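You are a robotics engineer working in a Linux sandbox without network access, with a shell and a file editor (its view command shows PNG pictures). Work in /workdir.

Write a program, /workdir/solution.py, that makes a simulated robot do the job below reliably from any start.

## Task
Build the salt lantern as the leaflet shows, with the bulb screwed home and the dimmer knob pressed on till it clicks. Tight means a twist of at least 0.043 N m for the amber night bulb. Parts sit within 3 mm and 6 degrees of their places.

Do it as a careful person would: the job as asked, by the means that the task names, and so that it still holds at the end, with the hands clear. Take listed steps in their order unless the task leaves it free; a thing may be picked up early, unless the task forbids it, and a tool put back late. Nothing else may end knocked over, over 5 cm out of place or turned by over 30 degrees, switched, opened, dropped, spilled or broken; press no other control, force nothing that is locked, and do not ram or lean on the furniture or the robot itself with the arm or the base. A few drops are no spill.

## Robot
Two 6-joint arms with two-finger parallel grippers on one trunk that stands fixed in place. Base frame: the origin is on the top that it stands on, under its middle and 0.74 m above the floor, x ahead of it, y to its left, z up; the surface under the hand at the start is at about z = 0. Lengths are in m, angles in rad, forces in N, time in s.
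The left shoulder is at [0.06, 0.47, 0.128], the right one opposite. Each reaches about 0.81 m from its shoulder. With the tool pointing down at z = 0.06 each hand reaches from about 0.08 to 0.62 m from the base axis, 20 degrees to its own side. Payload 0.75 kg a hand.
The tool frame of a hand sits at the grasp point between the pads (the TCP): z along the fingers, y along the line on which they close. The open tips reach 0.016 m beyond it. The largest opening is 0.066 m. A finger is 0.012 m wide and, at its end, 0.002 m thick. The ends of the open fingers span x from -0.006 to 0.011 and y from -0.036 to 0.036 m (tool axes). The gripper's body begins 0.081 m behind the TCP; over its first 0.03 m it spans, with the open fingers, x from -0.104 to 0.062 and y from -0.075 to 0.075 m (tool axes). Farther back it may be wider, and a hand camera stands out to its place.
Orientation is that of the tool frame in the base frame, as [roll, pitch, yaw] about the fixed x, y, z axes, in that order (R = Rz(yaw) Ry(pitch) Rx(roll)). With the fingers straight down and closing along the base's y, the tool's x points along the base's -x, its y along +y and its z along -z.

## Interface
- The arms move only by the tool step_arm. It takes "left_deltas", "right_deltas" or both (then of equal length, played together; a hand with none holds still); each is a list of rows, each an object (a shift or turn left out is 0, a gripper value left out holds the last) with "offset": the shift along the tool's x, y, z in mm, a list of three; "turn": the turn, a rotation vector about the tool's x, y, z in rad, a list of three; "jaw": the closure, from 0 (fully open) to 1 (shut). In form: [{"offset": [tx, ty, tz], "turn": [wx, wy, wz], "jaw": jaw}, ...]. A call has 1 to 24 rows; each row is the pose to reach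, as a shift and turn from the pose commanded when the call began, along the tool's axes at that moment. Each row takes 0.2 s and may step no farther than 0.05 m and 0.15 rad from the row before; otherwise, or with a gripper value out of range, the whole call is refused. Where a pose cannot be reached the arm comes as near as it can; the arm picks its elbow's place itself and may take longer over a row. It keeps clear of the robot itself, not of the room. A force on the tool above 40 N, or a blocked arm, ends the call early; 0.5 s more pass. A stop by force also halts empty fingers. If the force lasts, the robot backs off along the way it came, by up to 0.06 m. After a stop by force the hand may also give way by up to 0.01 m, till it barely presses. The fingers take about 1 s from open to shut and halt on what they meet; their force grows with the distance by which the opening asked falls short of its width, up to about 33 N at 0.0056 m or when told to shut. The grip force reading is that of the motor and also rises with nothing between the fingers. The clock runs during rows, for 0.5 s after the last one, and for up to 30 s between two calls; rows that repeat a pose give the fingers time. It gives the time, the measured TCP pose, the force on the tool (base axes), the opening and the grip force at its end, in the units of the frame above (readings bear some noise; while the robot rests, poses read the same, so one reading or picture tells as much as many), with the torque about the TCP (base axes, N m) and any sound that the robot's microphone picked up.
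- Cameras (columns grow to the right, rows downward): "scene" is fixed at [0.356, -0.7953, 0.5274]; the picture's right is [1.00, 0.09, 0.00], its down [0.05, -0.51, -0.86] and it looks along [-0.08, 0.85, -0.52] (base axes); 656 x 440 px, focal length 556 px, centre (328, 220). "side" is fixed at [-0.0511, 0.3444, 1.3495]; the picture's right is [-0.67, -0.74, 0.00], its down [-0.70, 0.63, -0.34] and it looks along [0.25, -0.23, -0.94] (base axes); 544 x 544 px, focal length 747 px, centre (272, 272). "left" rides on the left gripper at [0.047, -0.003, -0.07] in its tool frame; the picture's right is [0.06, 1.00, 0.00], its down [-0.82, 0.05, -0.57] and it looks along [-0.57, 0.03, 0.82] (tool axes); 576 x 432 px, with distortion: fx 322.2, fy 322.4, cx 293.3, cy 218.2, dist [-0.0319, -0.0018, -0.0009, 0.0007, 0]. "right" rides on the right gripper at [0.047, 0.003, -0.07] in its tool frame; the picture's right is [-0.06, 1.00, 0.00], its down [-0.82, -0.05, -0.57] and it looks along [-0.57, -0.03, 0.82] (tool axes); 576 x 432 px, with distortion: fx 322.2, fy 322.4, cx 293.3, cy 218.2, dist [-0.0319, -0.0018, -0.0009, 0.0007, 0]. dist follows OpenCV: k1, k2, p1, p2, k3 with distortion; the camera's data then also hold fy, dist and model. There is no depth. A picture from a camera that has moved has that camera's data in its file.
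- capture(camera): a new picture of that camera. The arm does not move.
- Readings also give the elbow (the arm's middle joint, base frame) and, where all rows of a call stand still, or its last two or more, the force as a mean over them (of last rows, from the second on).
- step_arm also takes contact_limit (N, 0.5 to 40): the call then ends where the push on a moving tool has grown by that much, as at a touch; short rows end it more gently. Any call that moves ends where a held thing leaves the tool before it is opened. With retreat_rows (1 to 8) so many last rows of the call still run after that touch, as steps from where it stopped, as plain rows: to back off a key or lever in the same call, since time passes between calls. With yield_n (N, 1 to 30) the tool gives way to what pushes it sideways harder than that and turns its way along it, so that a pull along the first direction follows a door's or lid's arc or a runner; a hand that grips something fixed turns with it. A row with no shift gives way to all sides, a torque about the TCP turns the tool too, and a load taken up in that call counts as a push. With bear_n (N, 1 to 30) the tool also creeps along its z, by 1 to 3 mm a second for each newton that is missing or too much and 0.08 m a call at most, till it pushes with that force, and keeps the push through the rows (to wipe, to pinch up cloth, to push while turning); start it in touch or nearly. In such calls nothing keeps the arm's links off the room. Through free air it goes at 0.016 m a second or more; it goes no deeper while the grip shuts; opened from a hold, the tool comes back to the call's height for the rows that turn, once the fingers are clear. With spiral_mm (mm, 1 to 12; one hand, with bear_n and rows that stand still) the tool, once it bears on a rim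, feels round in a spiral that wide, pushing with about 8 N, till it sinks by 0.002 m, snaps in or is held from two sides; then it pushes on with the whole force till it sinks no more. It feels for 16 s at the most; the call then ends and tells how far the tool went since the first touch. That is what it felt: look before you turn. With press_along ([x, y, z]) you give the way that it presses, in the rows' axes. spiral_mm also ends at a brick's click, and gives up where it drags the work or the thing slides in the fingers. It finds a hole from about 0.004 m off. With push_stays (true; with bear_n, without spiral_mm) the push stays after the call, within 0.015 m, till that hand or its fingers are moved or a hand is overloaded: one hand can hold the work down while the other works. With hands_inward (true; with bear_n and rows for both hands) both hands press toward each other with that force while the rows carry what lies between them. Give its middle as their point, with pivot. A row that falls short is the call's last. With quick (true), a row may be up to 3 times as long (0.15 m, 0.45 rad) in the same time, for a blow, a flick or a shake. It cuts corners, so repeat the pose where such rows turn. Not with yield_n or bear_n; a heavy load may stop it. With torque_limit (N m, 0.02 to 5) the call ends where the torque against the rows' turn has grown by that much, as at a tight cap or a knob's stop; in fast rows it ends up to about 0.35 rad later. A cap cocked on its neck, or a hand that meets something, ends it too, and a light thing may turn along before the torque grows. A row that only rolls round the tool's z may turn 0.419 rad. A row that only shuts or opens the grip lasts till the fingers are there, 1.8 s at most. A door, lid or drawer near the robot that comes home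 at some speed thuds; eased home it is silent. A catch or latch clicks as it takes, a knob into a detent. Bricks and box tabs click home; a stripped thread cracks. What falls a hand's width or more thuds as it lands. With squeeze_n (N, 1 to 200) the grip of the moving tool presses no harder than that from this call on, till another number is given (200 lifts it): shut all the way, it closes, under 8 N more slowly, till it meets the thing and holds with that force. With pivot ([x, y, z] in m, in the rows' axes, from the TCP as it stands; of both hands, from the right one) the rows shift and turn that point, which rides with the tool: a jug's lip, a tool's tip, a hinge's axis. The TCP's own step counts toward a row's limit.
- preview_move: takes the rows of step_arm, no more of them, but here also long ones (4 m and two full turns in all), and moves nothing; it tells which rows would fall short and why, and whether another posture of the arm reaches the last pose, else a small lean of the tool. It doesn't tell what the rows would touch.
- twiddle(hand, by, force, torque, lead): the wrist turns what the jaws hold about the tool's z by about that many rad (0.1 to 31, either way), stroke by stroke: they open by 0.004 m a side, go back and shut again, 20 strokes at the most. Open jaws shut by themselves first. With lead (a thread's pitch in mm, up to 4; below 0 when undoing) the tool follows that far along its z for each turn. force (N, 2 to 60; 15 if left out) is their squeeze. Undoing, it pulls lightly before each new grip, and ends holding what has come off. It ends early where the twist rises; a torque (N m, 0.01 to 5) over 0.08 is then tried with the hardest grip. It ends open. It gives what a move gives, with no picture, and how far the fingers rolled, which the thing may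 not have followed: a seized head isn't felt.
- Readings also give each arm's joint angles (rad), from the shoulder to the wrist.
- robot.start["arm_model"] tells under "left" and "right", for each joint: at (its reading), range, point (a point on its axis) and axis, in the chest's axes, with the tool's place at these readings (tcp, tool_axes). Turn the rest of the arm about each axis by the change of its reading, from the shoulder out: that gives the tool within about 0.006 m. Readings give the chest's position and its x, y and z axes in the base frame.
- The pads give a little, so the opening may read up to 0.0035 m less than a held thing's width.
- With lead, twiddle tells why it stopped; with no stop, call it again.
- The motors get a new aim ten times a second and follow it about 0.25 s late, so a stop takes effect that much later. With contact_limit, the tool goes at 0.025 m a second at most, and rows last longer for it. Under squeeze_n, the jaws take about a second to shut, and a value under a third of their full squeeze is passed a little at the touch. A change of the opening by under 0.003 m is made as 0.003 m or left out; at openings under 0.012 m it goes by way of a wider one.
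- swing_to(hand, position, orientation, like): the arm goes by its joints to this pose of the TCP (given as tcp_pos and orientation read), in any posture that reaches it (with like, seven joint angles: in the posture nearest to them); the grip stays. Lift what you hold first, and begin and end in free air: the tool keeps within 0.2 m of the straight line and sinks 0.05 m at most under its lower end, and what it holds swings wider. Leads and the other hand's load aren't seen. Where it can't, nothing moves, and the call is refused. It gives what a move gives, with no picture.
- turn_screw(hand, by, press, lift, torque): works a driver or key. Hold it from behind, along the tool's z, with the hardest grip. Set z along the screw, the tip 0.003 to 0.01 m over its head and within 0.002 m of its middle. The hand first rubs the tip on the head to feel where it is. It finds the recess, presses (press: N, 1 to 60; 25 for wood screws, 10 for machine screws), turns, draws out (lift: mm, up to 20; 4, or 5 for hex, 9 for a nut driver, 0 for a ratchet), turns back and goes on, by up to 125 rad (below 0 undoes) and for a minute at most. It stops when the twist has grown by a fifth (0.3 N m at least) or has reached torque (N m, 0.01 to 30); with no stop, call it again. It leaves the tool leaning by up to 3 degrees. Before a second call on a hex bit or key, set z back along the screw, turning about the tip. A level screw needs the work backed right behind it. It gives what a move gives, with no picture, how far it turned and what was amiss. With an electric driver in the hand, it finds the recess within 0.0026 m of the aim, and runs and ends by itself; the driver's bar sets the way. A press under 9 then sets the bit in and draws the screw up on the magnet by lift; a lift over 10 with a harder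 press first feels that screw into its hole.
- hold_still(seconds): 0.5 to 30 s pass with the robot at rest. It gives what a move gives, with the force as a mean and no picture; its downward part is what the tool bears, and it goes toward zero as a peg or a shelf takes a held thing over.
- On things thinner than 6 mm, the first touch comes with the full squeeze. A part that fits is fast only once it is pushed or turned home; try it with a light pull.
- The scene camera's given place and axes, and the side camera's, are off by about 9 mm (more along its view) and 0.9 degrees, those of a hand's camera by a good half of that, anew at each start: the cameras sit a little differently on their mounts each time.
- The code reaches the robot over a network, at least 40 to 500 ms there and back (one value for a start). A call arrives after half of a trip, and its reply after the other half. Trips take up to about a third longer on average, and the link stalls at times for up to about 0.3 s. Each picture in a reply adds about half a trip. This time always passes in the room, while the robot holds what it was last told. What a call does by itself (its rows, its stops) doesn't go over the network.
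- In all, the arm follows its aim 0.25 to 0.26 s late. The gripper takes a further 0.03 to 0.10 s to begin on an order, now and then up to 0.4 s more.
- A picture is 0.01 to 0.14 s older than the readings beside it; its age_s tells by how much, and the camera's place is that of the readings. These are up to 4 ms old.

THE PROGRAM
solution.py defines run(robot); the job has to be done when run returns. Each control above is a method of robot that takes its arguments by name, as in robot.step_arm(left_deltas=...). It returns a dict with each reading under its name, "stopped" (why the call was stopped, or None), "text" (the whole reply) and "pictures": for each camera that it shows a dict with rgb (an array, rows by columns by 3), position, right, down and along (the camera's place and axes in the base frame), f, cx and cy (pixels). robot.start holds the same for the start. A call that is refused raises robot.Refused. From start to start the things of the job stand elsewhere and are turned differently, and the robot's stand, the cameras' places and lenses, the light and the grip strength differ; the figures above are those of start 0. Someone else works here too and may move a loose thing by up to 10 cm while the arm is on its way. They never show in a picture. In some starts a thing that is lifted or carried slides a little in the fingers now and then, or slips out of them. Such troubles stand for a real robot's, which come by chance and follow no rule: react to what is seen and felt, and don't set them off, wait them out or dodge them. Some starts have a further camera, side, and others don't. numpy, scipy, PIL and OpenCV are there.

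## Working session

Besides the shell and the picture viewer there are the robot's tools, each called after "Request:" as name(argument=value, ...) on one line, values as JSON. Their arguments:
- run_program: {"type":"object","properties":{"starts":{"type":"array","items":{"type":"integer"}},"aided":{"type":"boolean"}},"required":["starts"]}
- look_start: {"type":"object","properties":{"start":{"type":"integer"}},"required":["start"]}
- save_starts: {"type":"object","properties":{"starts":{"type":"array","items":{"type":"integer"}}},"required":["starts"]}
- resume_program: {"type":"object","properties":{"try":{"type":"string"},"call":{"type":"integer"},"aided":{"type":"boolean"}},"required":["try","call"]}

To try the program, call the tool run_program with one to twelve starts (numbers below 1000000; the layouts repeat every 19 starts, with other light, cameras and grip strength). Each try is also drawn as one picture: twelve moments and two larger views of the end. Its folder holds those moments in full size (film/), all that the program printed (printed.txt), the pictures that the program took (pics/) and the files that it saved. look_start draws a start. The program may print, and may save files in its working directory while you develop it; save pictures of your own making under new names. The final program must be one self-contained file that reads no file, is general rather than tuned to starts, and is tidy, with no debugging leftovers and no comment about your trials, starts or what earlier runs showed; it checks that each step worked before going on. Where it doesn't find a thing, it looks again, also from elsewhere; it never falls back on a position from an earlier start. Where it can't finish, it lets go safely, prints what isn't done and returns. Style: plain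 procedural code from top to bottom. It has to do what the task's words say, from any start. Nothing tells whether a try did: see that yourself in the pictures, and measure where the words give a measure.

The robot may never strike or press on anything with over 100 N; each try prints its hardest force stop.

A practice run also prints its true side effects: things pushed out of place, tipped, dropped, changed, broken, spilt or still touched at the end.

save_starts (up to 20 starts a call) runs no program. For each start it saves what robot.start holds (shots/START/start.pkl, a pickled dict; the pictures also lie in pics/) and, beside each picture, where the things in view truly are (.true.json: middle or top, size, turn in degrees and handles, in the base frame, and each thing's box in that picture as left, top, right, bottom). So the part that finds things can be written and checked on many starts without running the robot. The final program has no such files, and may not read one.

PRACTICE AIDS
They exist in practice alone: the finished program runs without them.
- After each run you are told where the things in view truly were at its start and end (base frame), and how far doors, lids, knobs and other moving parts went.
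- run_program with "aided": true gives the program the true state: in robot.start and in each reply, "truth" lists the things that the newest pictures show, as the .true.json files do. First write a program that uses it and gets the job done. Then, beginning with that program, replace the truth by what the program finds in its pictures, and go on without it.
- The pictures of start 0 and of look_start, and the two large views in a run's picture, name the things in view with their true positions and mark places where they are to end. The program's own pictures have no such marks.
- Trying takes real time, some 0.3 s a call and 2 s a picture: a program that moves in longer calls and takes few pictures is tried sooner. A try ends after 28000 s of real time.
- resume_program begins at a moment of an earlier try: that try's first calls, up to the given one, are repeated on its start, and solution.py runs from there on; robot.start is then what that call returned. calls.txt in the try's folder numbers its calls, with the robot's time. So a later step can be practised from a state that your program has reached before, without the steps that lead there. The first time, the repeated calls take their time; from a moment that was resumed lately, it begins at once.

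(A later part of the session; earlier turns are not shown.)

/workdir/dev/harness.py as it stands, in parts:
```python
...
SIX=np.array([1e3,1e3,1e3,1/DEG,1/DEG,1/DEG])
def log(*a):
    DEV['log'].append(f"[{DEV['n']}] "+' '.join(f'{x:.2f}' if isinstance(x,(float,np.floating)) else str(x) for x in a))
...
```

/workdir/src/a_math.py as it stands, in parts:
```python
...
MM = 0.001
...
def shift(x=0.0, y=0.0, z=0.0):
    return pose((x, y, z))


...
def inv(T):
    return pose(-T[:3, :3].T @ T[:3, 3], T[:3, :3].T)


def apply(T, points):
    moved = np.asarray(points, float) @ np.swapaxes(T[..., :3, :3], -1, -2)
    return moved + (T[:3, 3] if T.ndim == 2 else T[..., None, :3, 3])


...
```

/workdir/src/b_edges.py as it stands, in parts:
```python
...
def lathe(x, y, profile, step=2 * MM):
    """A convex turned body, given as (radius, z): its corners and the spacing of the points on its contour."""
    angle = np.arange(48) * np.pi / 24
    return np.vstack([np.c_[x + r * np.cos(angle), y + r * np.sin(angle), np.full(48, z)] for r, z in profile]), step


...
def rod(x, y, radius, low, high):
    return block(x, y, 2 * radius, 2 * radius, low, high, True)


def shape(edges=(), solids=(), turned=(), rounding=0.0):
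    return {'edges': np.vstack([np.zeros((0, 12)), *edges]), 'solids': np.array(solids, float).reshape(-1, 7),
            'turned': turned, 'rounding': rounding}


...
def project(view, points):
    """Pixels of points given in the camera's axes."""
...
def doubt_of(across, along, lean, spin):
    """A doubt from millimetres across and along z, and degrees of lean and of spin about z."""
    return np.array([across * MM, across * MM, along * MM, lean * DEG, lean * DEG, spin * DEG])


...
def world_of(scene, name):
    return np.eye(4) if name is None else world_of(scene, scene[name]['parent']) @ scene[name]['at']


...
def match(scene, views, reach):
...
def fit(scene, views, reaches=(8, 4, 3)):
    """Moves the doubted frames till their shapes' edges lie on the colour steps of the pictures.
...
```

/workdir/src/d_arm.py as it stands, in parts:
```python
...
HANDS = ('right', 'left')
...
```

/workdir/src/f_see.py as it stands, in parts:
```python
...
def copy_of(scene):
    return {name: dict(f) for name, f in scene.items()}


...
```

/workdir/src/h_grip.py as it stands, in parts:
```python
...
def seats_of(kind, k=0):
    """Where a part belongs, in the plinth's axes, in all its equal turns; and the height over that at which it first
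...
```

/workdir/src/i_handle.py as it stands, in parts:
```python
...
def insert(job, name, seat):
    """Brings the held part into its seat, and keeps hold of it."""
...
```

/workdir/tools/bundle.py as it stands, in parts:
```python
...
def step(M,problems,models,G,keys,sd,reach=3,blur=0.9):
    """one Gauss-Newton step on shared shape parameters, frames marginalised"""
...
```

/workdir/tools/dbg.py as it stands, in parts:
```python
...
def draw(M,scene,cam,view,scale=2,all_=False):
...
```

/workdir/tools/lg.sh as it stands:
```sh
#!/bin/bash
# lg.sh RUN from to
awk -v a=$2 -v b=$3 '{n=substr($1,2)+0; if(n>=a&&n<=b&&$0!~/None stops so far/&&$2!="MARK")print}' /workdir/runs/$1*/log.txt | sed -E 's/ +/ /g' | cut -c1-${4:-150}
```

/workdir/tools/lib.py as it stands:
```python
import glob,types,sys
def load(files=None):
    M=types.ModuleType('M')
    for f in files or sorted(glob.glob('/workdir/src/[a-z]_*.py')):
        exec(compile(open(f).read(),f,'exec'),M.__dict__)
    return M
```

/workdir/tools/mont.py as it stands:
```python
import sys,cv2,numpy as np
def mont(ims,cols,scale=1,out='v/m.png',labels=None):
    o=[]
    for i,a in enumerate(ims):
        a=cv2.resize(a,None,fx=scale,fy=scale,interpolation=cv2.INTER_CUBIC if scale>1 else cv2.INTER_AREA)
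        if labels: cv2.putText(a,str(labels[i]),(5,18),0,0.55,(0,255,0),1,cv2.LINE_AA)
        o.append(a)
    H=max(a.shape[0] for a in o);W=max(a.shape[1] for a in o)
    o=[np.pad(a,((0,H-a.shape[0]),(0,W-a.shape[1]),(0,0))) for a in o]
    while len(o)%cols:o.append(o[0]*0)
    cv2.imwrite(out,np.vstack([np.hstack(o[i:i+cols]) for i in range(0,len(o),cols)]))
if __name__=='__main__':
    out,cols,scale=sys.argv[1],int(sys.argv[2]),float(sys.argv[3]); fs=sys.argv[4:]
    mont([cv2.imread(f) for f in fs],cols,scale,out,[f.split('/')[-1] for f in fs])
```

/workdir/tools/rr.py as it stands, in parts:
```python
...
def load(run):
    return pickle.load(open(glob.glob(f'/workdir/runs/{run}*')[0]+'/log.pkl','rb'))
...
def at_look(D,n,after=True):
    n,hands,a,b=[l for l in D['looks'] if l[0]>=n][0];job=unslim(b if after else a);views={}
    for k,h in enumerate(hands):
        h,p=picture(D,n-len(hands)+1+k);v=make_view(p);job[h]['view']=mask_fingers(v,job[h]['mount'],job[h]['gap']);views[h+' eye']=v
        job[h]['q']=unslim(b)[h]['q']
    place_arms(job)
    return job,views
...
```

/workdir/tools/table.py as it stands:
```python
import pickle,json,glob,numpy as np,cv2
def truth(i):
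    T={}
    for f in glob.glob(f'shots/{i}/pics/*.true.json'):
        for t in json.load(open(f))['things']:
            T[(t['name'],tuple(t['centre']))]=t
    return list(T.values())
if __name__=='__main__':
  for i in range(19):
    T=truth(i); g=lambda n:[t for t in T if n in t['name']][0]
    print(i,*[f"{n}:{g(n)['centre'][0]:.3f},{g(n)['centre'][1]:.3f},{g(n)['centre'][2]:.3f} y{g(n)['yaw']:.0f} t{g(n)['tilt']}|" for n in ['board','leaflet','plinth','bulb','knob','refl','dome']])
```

```bash
cd /workdir && cat > tools/b_dome.py <<'E'
import sys;sys.path.insert(0,'/workdir/tools')
from rr import *
import bundle
ZS=[12,16,20,24,28,32,35,38,40]
def models(G):
    prof=[(G['r0'],G['z0'])]+[(G[f'r{z}'],z) for z in ZS]+[(0,G['top'])]
    return {'dome':shape([],[rod(0,0,.0258,G['z0']*MM+.0002,.022),rod(0,0,.019,.008,.034),rod(0,0,.010,.008,.040),rod(0,0,.0205,0,.008)],
        [lathe(0,0,MM*np.array(prof)),lathe(0,0,MM*np.array([(G['rs'],0),(G['rs'],G['z0']+3)]))])}
G={'r0':26.3,'z0':8.,'rs':21.,'top':42.,**{f'r{z}':float(np.interp(z,(12,19,27,32,36.5,41),(27.1,27.1,25.3,22.8,19,11))) for z in ZS}}
problems=[];labs=[]
for run in sorted(glob.glob('runs/020*')+glob.glob('runs/022*')):
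    D=load(run[5:])
    for n,hands,a,b in D['looks']:
        j=pickle.loads(b);f=j['scene'].get('dome')
        if not f or f.get('count',0)<60 or f['support']<.6: continue
        held=f['parent'] in HANDS;home=f['parent']=='plinth'
        if (held and len(hands)==2) or home or(not held and f['count']>78 and np.random.rand()<.3):
            job,views=at_look(D,n);sc=copy_of(job['scene'])
            for k,g in sc.items():
                if k!='dome': g['doubt']=np.zeros(6)
            for h in hands: sc[h]['doubt']=doubt_of(1,1,.3,.3)
            g=sc['dome'];g['kind']='dome';g['form']=models(G)['dome']
            if home: g['at']=g['guess']=seats_of('dome')[0][0]@shift(z=-.0035);g['doubt']=doubt_of(1,.2,.3,0)
            elif held: g['doubt']=doubt_of(3,3,8,0);g['guess']=g['at']
            else: g['at']=g['guess']=shift(*g['at'][:2,3],.006);g['doubt']=doubt_of(3,.3,.3,0)
            fit(sc,views,(10,6,3))
            if g['support']>.6: problems.append((sc,views));labs.append((run[-2:],n,held,home,[(t['tilt']) for c in D['calls'] if c[0]==n for t in c[3].get('truth',[]) if 'dome' in t['name']]))
print(len(problems))
for it in range(4):
    G,s=bundle.step(M,problems,models,G,list(G),{k:1. for k in G})
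    for sc,v in problems: fit(sc,v,(4,3))
    print({k:round(v,2) for k,v in G.items()},np.mean([sc['dome']['support'] for sc,_ in problems]))
for (sc,v),l in zip(problems,labs):
    if l[2]: print(l,f"{np.degrees(np.arccos(world_of(sc,'dome')[2,2])):.1f} {sc['dome']['support']:.2f}/{sc['dome']['count']}",(np.sqrt(np.diag(sc['dome']['spread']))*SIX).round(1)[:5])
ims=[]
for sc,v in [p for p,l in zip(problems,labs) if l[2] or l[3]][::6][:12]:
    e=list(v)[-1];c=project(v[e],apply(inv(world_of(sc,e))@world_of(sc,'dome'),np.array([[0,0,.015]])))[0]
    a=dbg.draw(M,sc,e,v[e],2.6);x,y=(c*2.6).astype(int);ims.append(a[max(0,y-160):y+160,max(0,x-170):x+170])
mont(ims,4,1,'v/a.png')
E
time python3 tools/b_dome.py | cut -c1-260 | awk 'NR<6||NR%2==0'
```

```text
94
{'r0': np.float64(26.64), 'z0': np.float64(7.78), 'rs': np.float64(20.82), 'top': np.float64(42.54), 'r12': np.float64(27.08), 'r16': np.float64(26.93), 'r20': np.float64(26.91), 'r24': np.float64(25.98), 'r28': np.float64(24.82), 'r32': np.float64(22.58), 'r3
{'r0': np.float64(26.74), 'z0': np.float64(7.72), 'rs': np.float64(20.62), 'top': np.float64(42.86), 'r12': np.float64(27.01), 'r16': np.float64(26.93), 'r20': np.float64(26.93), 'r24': np.float64(25.96), 'r28': np.float64(24.84), 'r32': np.float64(22.39), 'r3
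{'r0': np.float64(26.79), 'z0': np.float64(7.73), 'rs': np.float64(20.45), 'top': np.float64(43.06), 'r12': np.float64(26.97), 'r16': np.float64(26.93), 'r20': np.float64(26.94), 'r24': np.float64(25.94), 'r28': np.float64(24.86), 'r32': np.float64(22.3), 'r35
{'r0': np.float64(26.82), 'z0': np.float64(7.71), 'rs': np.float64(20.34), 'top': np.float64(43.19), 'r12': np.float64(26.96), 'r16': np.float64(26.93), 'r20': np.float64(26.95), 'r24': np.float64(25.93), 'r28': np.float64(24.86), 'r32': np.float64(22.24), 'r3
('t6', 472, True, False, [7]) 6.3 0.93/141 [0.2 0.2 0.1 0.6 0.9]
('t6', 478, True, False, [4]) 3.6 0.91/118 [0.3 0.2 0.1 0.8 1.1]
('t7', 480, True, False, [5]) 4.5 0.92/132 [0.2 0.3 0.1 0.5 0.5]
('t8', 552, True, False, [5]) 5.1 0.92/137 [0.1 0.2 0.1 0.6 0.5]
('t8', 559, True, False, [4]) 3.3 0.92/111 [0.2 0.2 0.1 0.8 0.5]
('t9', 484, True, False, [8]) 7.7 0.93/147 [0.2 0.1 0.1 0.5 0.5]
('t9', 490, True, False, [5]) 4.9 0.98/120 [0.2 0.1 0.1 0.5 0.6]
('29', 585, True, False, [5]) 5.5 0.94/140 [0.2 0.2 0.1 0.6 0.6]
('29', 591, True, False, [5]) 5.2 0.89/100 [0.5 0.3 0.1 1.1 1.6]
('32', 493, True, False, [7]) 5.0 0.98/115 [0.2 0.2 0.1 0.9 0.7]
('33', 474, True, False, [9]) 8.7 0.97/158 [0.1 0.1 0.1 0.4 0.5]
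('33', 482, True, False, [13]) 12.9 0.96/156 [0.1 0.1 0.1 0.4 0.4]
('33', 488, True, False, [11]) 1.1 0.87/131 [0.3 0.2 0.1 0.6 1. ]
('35', 538, True, False, [5]) 4.1 0.95/132 [0.2 0.2 0.1 0.7 0.6]
('37', 502, True, False, [10]) 9.0 0.77/141 [0.2 0.2 0.1 0.5 0.6]
('37', 508, True, False, [6]) 5.1 0.90/101 [0.2 0.3 0.1 0.5 0.7]
('38', 581, True, False, [4]) 4.2 0.93/144 [0.2 0.2 0.1 0.6 0.6]
('38', 587, True, False, [0]) 1.0 0.87/117 [0.3 0.2 0.1 0.6 1. ]
('39', 551, True, False, [3]) 3.9 0.96/116 [0.3 0.3 0.1 1.  1.1]
('40', 495, True, False, [3]) 2.8 0.93/133 [0.2 0.2 0.1 0.7 0.6]
real	1m43.082s
user	1m41.564s
sys	0m1.139s
```

View /workdir/v/a.png

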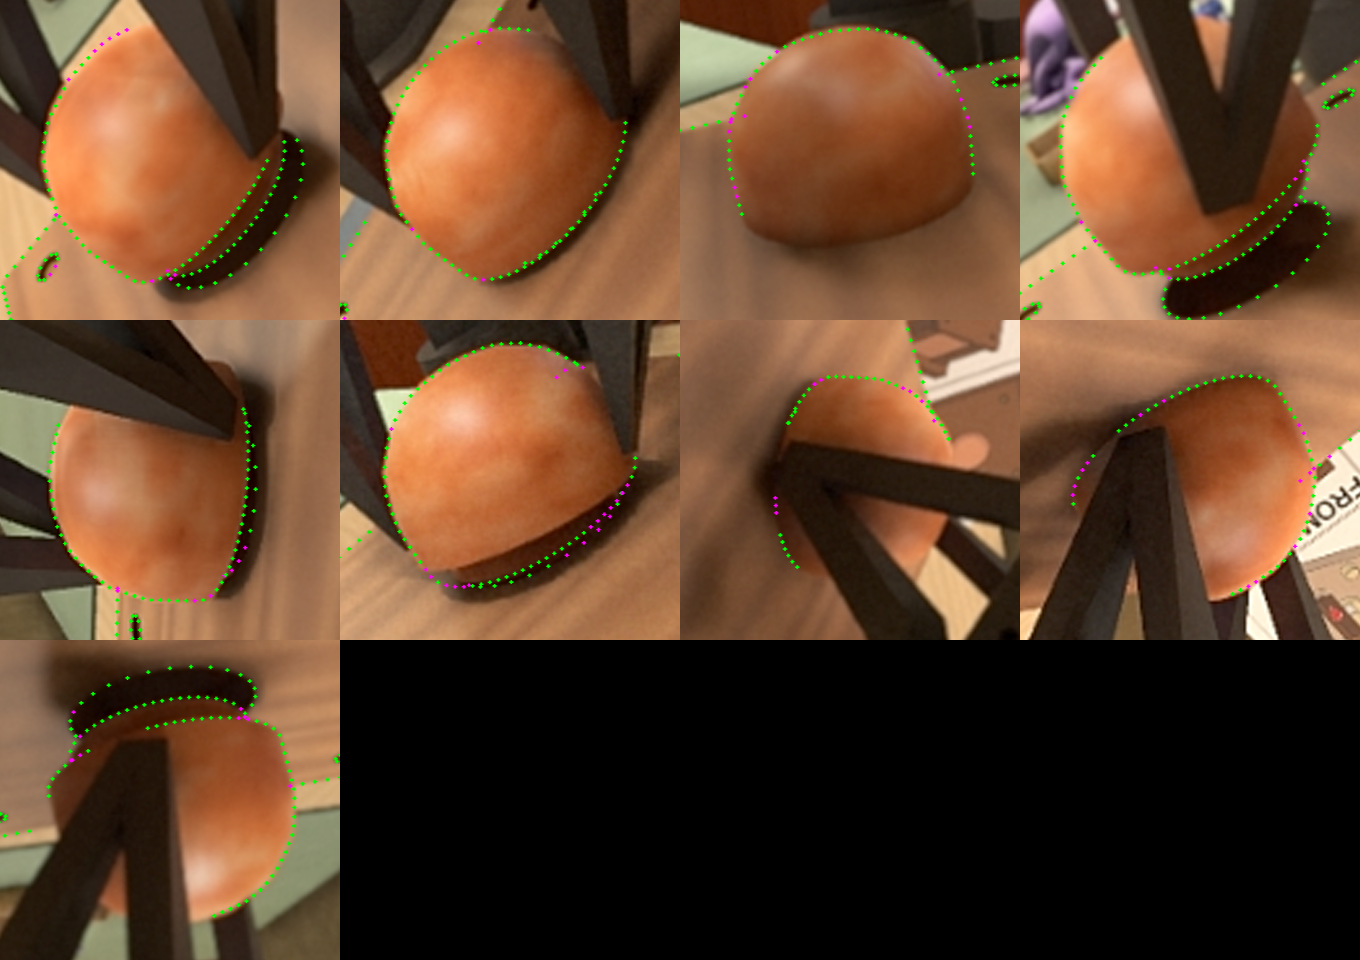

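```bash
cd /workdir && sed -i 's/print({k:round(v,2) for k,v in G.items()}/print({k:round(float(v),2) for k,v in G.items()}/; s/if l\[2\]: print(l,/if l[2]: print(l,(lambda a,b:(np.degrees(np.cross(a,b))).round(1))(sc["dome"]["gripped"][:3,2],sc["dome"]["at"][:3,2]),/' tools/b_dome.py && python3 tools/b_dome.py | cut -c1-260 | awk 'NR==5||(NR>5&&NR%3==0)'; bash tools/lg.sh 022_start38 31 105 170; python3 tools/rr.py 022_start38 42 49 59 66 88 93 -c 4 -s 1.0 -x 100 40 500 340 >/dev/null
```

```text
{'r0': 26.85, 'z0': 7.8, 'rs': 20.09, 'top': 43.27, 'r12': 26.97, 'r16': 26.95, 'r20': 26.96, 'r24': 25.95, 'r28': 24.88, 'r32': 22.26, 'r35': 19.8, 'r38': 16.52, 'r40': 12.78} 0.938102876466917
('t6', 472, True, False, [7]) [3.9 1.1 1.4] 6.3 0.94/139 [0.2 0.2 0.1 0.6 0.9]
('t7', 477, True, False, [7]) [ 0.4  5.3 -0.2] 7.4 0.92/171 [0.2 0.2 0.1 0.4 0.4]
('t8', 552, True, False, [5]) [-0.8  3.9 -0.1] 5.1 0.93/134 [0.1 0.2 0.1 0.6 0.5]
('t8', 562, True, False, [2]) [-0.6  4.4 -0.1] 1.7 0.95/110 [0.2 0.2 0.1 0.8 0.5]
('t9', 490, True, False, [5]) [2.3 7.  0.4] 4.8 0.98/121 [0.2 0.1 0.1 0.5 0.6]
('29', 588, True, False, [7]) [-3.2 -3.2 -1.2] 7.7 0.96/112 [0.2 0.2 0.1 0.8 0.8]
('32', 493, True, False, [7]) [-0.2  4.5 -0.1] 4.8 0.99/115 [0.2 0.2 0.1 0.9 0.7]
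('33', 477, True, False, [8]) [-2.3 -3.1 -0.9] 2.6 0.90/132 [0.3 0.2 0.1 0.6 1. ]
('33', 488, True, False, [11]) [ 0.2 -5.   0.1] 1.3 0.88/132 [0.3 0.2 0.1 0.6 1. ]
('35', 541, True, False, [4]) [1.6 2.3 0.9] 3.8 0.95/134 [0.2 0.2 0.1 0.7 0.6]
('37', 508, True, False, [6]) [-0.5 -4.6  0.3] 5.3 0.91/101 [0.2 0.3 0.1 0.5 0.7]
('38', 584, True, False, [3]) [ 0.5 -3.8  0.2] 3.0 0.94/117 [0.2 0.2 0.1 0.6 0.8]
('39', 551, True, False, [3]) [-0.2 -5.3 -0.1] 4.0 0.95/115 [0.4 0.3 0.1 1.1 1.2]
('40', 498, True, False, [2]) [-0.7 -6.3 -0.1] 2.1 0.96/104 [0.2 0.3 0.1 0.9 0.7]
[31] PICK knob right tilt 0 z 12
[35] look ('right',) [False] board:0.97/33
[35] eye knob [-0.8 0.5 0. 0. -0.5 0. ] 0.88/43
[37] look ('right',) [False] board:0.97/32 dome:0.76/25
[37] eye knob [-0.1 -0.3 0. 0. -0.1 0. ] 0.92/36
[40] got [-0.3 0. -0.8] F [-0.9 0.1 5.2] gap 23.6
[42] look ('right',) [False] board:1.00/22 knob:0.61/44 bulb:0.21/63
[42] look off slip [-9. -0.8 7.2 0.3 11.4 -0. ] 0.61/44
[48] carry off [-0.5 0.5 -1.1 0.1 -0.2 0.3] F [-2.3 -3. -0.5] gap 23.2
[49] carry off [ 0.4 -0.9 -1.2 -0.1 -0.1 -0.2] F [-1.4 -1.6 0.3] gap 23.2
[51] look off [ 0.3 -1. -1.8 -0.2 -0.4 -0.2] slip [-9. -0.8 7.2 0.3 11.4 -0. ] 0.45/69
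[51] SETBACK knob the knob is not seen in the hand
[56] carry off [-0.7 0.6 -1.5 0.1 0.1 0. ] F [ 1.4 0.6 -1.7] gap 23.2
[57] carry off [ 0. 0.2 -0.2 -0. 0.3 -0.2] F [-1.5 -1.1 -0.2] gap 22.8
[59] look off [ 0.1 0.1 -0.2 -0.1 0.3 -0.2] slip [-9. -0.8 7.2 0.3 11.4 -0. ] 0.36/91
[59] SETBACK knob the knob is not seen in the hand
[64] carry off [ 1.1 -0.5 -1.7 0. -0.5 0.1] F [-2.1 -3.8 -0.7] gap 22.8
[65] carry off [-0.6 1. 0.4 -0.1 0.3 -0. ] F [-2.5 -4.2 -0.9] gap 22.8
[67] look off [-0. 2.7 2.1 -1.1 0.9 -0. ] slip [-8.2 -0.8 5.7 0.3 10.3 -0. ] 0.54/50
[68] carry off [-0.3 -1. -2.6 -0.2 -0.3 -0.1] F [ 3.1 5.1 -0.2] gap 22.8
[69] carry off [-0.6 -0.2 -0.3 -0.1 0.2 -0.2] F [-2.1 -4.6 -0.2] gap 22.8
[71] look off [-0.1 0.6 0.7 -1. 0.8 -0.2] slip [-7.2 -0.7 4.5 0.5 9.2 -0. ] 0.57/49
[72] carry off [ 0.9 0.4 -0. -0. -0.5 0.1] F [-2.2 -4.4 -0.7] gap 22.8
[74] look off [ 4.3 6.4 5.9 10.4 -6.5 0.2] slip [-3.6 -0.8 -1.9 0.5 21.2 -0.1] 0.72/39
[74] ENTER knob False -1.92
[76] carry off [ 0.3 0.9 0.2 0.2 -0.1 0.3] F [ 2.9 5. -0.3] gap 22.8
[77] carry off [ 0.7 0.2 -1.5 -0. -0.1 0.4] F [-1.9 -3.2 -0.3] gap 22.8
[79] look off [-0.1 -1.7 -2.4 -3. 1.1 0.4] slip [-4.3 -0.5 -0.3 0.1 18. 0. ] 0.74/39
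[80] carry off [ 0.6 0.6 -0.2 0.1 -0.1 -0.1] F [3. 5.5 0.1] gap 22.8
[81] carry off [-0.6 -0.5 -1.3 -0.2 0. 0. ] F [-2.4 -4.7 -1. ] gap 22.8
[83] look off [-0.8 -0.9 -1.6 -1.6 1.2 0. ] slip [-4.2 -0.5 -0. 0.4 16.1 -0. ] 0.82/40
[84] carry off [ 1.1 0.3 1.7 0.1 0. -0.2] F [-2.2 -4.8 1.2] gap 22.8
[86] look off [ 1.1 0.2 1.8 -1.4 0.6 -0.2] slip [-4.1 -0.6 0. 0.2 14.6 -0. ] 0.72/39
[86] ENTER knob True 2.21
[87] carry off [ 0.8 1. 5.7 0. 0.3 -0.6] F [-0.7 -3.9 13.4] gap 22.8
[89] look off [ 0.9 1.2 5.8 -0.9 0.8 -0.6] slip [-3.7 -0.4 -0.5 0.2 13.6 -0. ] 0.72/40
[93] SETBACK knob the knob is not home
[99] PICK knob right tilt 0 z 12
[103] eye knob [-0.1 0.1 -0. -0. -0. 0. ] 0.14/74
[103] SETBACK knob the knob is not where it was
[105] FOUND knob [ 461. -321.3 6. ] 0.88/58
[105] PICK knob right tilt 0 z 12
```

View /workdir/v/a.png

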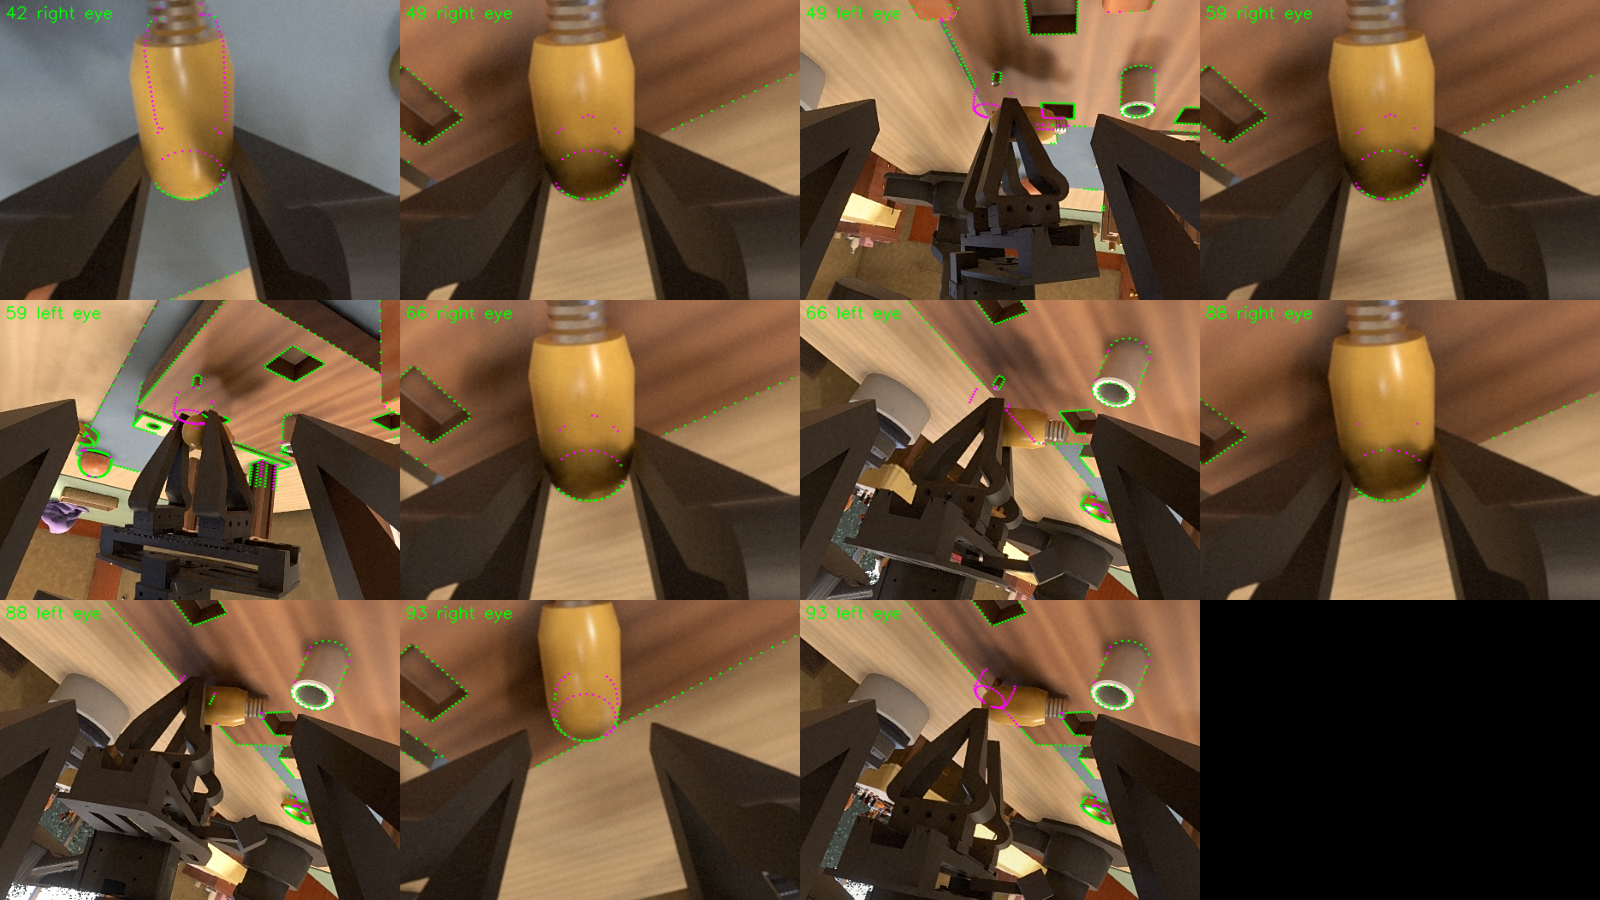

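```bash
cd /workdir && cat > /tmp/a.py <<'E'
import sys;sys.path.insert(0,'/workdir/tools')
import glob,re,numpy as np
from table import truth
for d in sorted(glob.glob('runs/02[012]*')):
    s=int(d.split('start')[1]);T=truth(s%19);out=''
    for l in open(d+'/log.txt'):
        m=re.match(r'\[(\d+)\] FOUND (\w+) \[(.*)\] (.*)',l)
        if m:
            p=np.array(m[3].split(),float)/1e3;c=[t for t in T if m[2] in t['name']][0]['centre'];e=np.linalg.norm(p[:2]-c[:2])
            out+=f" {m[1]}:{m[2][:4]} {m[4]}"+(f' !!{e*1e3:.0f}' if e>(.05 if m[2]=='bulb' else .02) else '')
    print(s,out)
E
python3 /tmp/a.py; sed -n 284,376p src/b_edges.py
```

```text
6  17:dome 1.00/84 17:refl 0.96/112 17:bulb 0.73/83 17:knob 0.96/69 73:bulb 0.95/76
7  15:refl 0.92/102 15:knob 0.92/73 17:dome 0.99/84 19:bulb 0.95/85 90:bulb 0.88/82
8  16:bulb 0.95/56 18:dome 0.98/84 18:refl 0.94/124 18:knob 0.93/74 108:bulb 0.83/81
9  15:bulb 0.80/56 17:dome 1.00/84 17:refl 0.89/96 17:knob 0.83/71 108:bulb 0.96/85
10  15:bulb 0.83/83 15:knob 0.95/43 17:dome 1.00/84 17:refl 0.97/124
11  19:dome 0.98/55 19:bulb 0.96/68 19:knob 0.98/64 21:refl 0.93/123
12  16:dome 1.00/86 16:refl 0.88/121 20:bulb 0.94/77 20:knob 0.95/74 78:bulb 0.88/80
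13  16:dome 1.00/85 16:refl 0.96/123 18:bulb 0.87/70 20:knob 0.93/58
14  19:dome 1.00/48 19:refl 0.94/123 21:bulb 0.90/86 21:knob 0.96/67 79:bulb 0.96/85
29  15:bulb 0.91/46 15:knob 0.95/42 17:dome 1.00/84 17:refl 0.99/124 200:bulb 0.85/81 !!182
30  15:knob 0.72/47 !!522 17:dome 1.00/80 21:refl 0.97/101 24:bulb 0.77/56 !!290
31  16:dome 1.00/86 16:refl 0.80/117 20:knob 0.89/72
32  20:refl 0.94/124 22:dome 1.00/85 22:bulb 0.89/83 22:knob 0.93/60 121:bulb 0.90/87
33  18:dome 1.00/85 18:refl 0.92/121 18:bulb 0.96/47 18:knob 0.95/63 107:bulb 0.94/84
34  16:dome 1.00/66 16:refl 0.94/124 18:bulb 0.93/80 18:knob 0.94/68 107:bulb 0.90/80
35  18:dome 1.00/50 18:refl 0.98/123 18:knob 0.98/66 22:bulb 0.93/82 116:bulb 0.91/85
36  16:refl 0.82/65 16:bulb 0.97/77 18:dome 1.00/84 20:knob 0.92/72
37  16:dome 1.00/62 16:refl 0.95/124 18:bulb 0.91/75 18:knob 0.88/74 129:bulb 0.83/81
38  15:dome 0.93/46 !!265 15:knob 0.73/60 !!88 17:dome 1.00/83 17:refl 0.88/119 17:bulb 0.90/60 105:knob 0.88/58 194:bulb 0.93/85 !!265
39  16:refl 0.92/110 18:dome 0.95/83 20:bulb 0.95/85 20:knob 0.96/55 131:bulb 0.96/84 !!107
40  16:dome 1.00/49 16:refl 0.89/123 18:knob 0.92/73 20:bulb 0.82/73 116:bulb 0.95/84
def edge_maps(view, slack):
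    """For eight directions, a picture of how clear an edge of that direction lies within slack pixels."""
    key = ('maps', slack)
    if key not in view:
        smooth = cv2.GaussianBlur(view['image'], (0, 0), 0.8)
        dx, dy = cv2.Sobel(smooth, cv2.CV_32F, 1, 0) / 8, cv2.Sobel(smooth, cv2.CV_32F, 0, 1) / 8
        xx, yy, xy = (dx * dx).sum(2), (dy * dy).sum(2), (dx * dy).sum(2)
        contrast = np.maximum(np.sqrt(xx + yy) - 1, 0) / (smooth.mean(2) + 40)
        clear = contrast ** 2 / (contrast ** 2 + 0.05 ** 2) * (view['blind'] == 0)
        angle = 0.5 * np.arctan2(2 * xy, xx - yy)
        maps = []
        for k in range(8):
            layer = (clear * np.exp(-(wrap(angle - k * np.pi / 8, np.pi) / 0.3) ** 2)).astype(np.float32)
            layer = cv2.dilate(layer, np.ones((slack | 1, slack | 1), np.uint8))
            layer = cv2.GaussianBlur(layer, (0, 0), 0.4 * slack)
            layer -= cv2.blur(layer, (8 * slack + 15, 8 * slack + 15))
            layer[view['blind'] > 0] = 0
            maps.append(np.pad(layer[1:-1, 1:-1], 1))
        view[key] = np.array(maps)
    return view[key]


def edge_score(view, pixels, normals, slack):
    """The mean clearness of edges at the pixels, over the last axis of points."""
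    maps = edge_maps(view, slack)
    bins = np.rint(np.arctan2(normals[..., 1], normals[..., 0]) / (np.pi / 8)).astype(int) % 8
    x = np.clip(pixels[..., 0] + 0.5, 0, maps.shape[2] - 1).astype(int)
    y = np.clip(pixels[..., 1] + 0.5, 0, maps.shape[1] - 1).astype(int)
    return maps[bins, y, x].mean(-1)


def best_few(scores, places, apart, count):
    """The indices of the highest scores whose places lie apart."""
    scores, picks = scores.astype(float), []
    while len(picks) < count and np.isfinite(scores.max()):
        picks.append(int(scores.argmax()))
        scores[np.linalg.norm(places - places[picks[-1]], axis=1) < apart] = -np.inf
    return picks


def camera_guesses(scene, camera_name, view, span, roll, stray=0.0, count=5):
    """Moves of a camera that lay the scene's edges on those of its picture: turns by up to span pixels and roll,
    and shifts by the stray."""
    found = visible_edges(scene, camera_name, view)
    if not found:
        return np.eye(4)[None]
    back = inv(world_of(scene, camera_name))
    points = np.vstack([apply(back @ world_of(scene, name), f[0]) for name, f in found.items()])
    every = len(points) // 200 + 1
    points, normals = points[::every], np.vstack([f[2] for f in found.values()])[::every]
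    steps = np.arange(-span, span + 1, 3) / view['focal'][0]
    turns = np.column_stack(grid_of(steps, steps, np.linspace(-roll, roll, 2 * int(roll / (1.2 * DEG)) + 1)))
    axes = Rotation.from_rotvec(turns).as_matrix()
    places, moves, scores = [], [], []
    for offset in np.column_stack(grid_of(*[np.unique([-stray, 0, stray])] * 3)):
        sway = rot(np.cross(offset, UP) / np.median(points[:, 2]))
        places.append(np.c_[turns * (1, 1, 0.4), np.tile(4 * offset, (len(turns), 1))])
        moves.append(pose(offset, sway @ axes))
        scores += [edge_score(view, project(view, (points - offset) @ sway @ part), normals, 3)
                   for part in np.array_split(axes, len(axes) // 1000 + 1)]
    return np.vstack(moves)[best_few(np.concatenate(scores), np.vstack(places), 7 / view['focal'][0], count)]


def from_above(view, camera, z, xs, ys):
    """The picture laid on the level z."""
    x, y = np.meshgrid(xs, ys)
    seen = apply(inv(camera), np.stack([x, y, np.full_like(x, z)], -1))
    pixels = project(view, seen)
    return {'image': sample(view['image'], pixels), 'blind': np.uint8(~in_sight(view, pixels) | (seen[..., 2] < 0.05))}


def search(view, camera, marks, z, yaws, area, count, slack=3, cell=2 * MM):
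    """The level poses at height z, within the area (x and y from, to), at which the marks (rows of edge point and
    tangent) lie best on the edges of the picture."""
    rim = int(np.hypot(marks[:, 0], marks[:, 1]).max() / cell) + 2
    xs, ys = (np.arange(low - rim * cell, high + rim * cell, cell) for low, high in (area[:2], area[2:]))
    levels = np.round(marks[:, 2], 3)
    maps = {level: edge_maps(from_above(view, camera, z + level, xs, ys), slack) for level in set(levels)}
    high, wide = len(ys) - 2 * rim, len(xs) - 2 * rim
    found = []
    for yaw in yaws:
        cells = np.rint(marks[:, :3] @ spun(yaw, 2).T / cell).astype(int) + rim
        bins = np.rint((np.arctan2(marks[:, 4], marks[:, 3]) + yaw + np.pi / 2) / (np.pi / 8)).astype(int) % 8
        total = np.zeros((high, wide), np.float32)
        for (i, j, _), k, level in zip(cells, bins, levels):
            total += maps[level][k, j:j + high, i:i + wide]
        for _ in range(count):
            _, score, _, (i, j) = cv2.minMaxLoc(total)
            found.append((score, xs[i + rim], ys[j + rim], yaw))
            cv2.circle(total, (i, j), 6, -1e3, -1)
    score, x, y, yaw = np.array(found).T
    places = np.c_[x, y, 0.04 * np.cos(yaw), 0.04 * np.sin(yaw)]
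    return [flat(x[i], y[i], z, yaw[i]) for i in best_few(score, places, 0.012, count)]
```

```bash
cd /workdir && ls . src tools dev && wc -l src/*.py && cat tools/ed.py tools/build.py
```

```text
.:
dev
pics
runs
shots
solution.py
src
start0
tools
v

dev:
common.py
d1.py
e1.py
e2.py
e3.py
e4.py
e5.py
e6.py
e7.py
full.py
harness.py

src:
a_math.py
b_edges.py
c_parts.py
d_arm.py
e_move.py
f_see.py
g_find.py
g_hunt.py
h_grip.py
i_handle.py
j_steps.py

tools:
b2.py
b_dome.py
base.py
brief.py
build.py
bundle.py
cal.py
cal2.py
ctl.py
data.py
dbg.py
ed.py
fing.py
g1.py
g2.py
geo.py
kin0.py
kp.py
kp2.py
lg.sh
lib.py
lint.py
mont.py
rep.py
rr.py
starts.py
stiff.py
t_board.py
t_dbg.py
t_held.py
t_plan.py
t_relay.py
t_tile.py
table.py
trace.py
    92 src/a_math.py
   376 src/b_edges.py
   108 src/c_parts.py
   161 src/d_arm.py
   255 src/e_move.py
   346 src/f_see.py
   194 src/g_find.py
   144 src/g_hunt.py
   245 src/h_grip.py
   296 src/i_handle.py
   199 src/j_steps.py
  2416 total
def sub(path,a,b):
    s=open(path).read();assert s.count(a)==1,(path,a[:60],s.count(a));open(path,'w').write(s.replace(a,b))
def func(path,name,new):
    """replace top-level def (or remove if new is empty)"""
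    import re
    s=open(path).read();m=re.search(r'^def '+name+r'\(.*?(?=^\S|\Z)',s,re.S|re.M) if False else None
    lines=s.split('\n');i=[k for k,l in enumerate(lines) if l.startswith(f'def {name}(')];assert len(i)==1,(path,name,i);i=i[0];j=i+1
    while j<len(lines) and(lines[j]=='' or lines[j][0]==' '): j+=1
    out=lines[:i]+(new.strip('\n').split('\n')+['',''] if new.strip() else [])+lines[j:]
    open(path,'w').write('\n'.join(out).rstrip('\n')+'\n')
import sys,glob
parts=[open(f).read().rstrip('\n') for f in sorted(glob.glob('/workdir/src/[a-z]_*.py'))]
if len(sys.argv)>1: parts+=[open(f'/workdir/dev/{n}.py').read() for n in ['harness','common']+sys.argv[1:]]
open('/workdir/solution.py','w').write('\n\n\n'.join(parts)+'\n')
compile(open('/workdir/solution.py').read(),'solution.py','exec')
```

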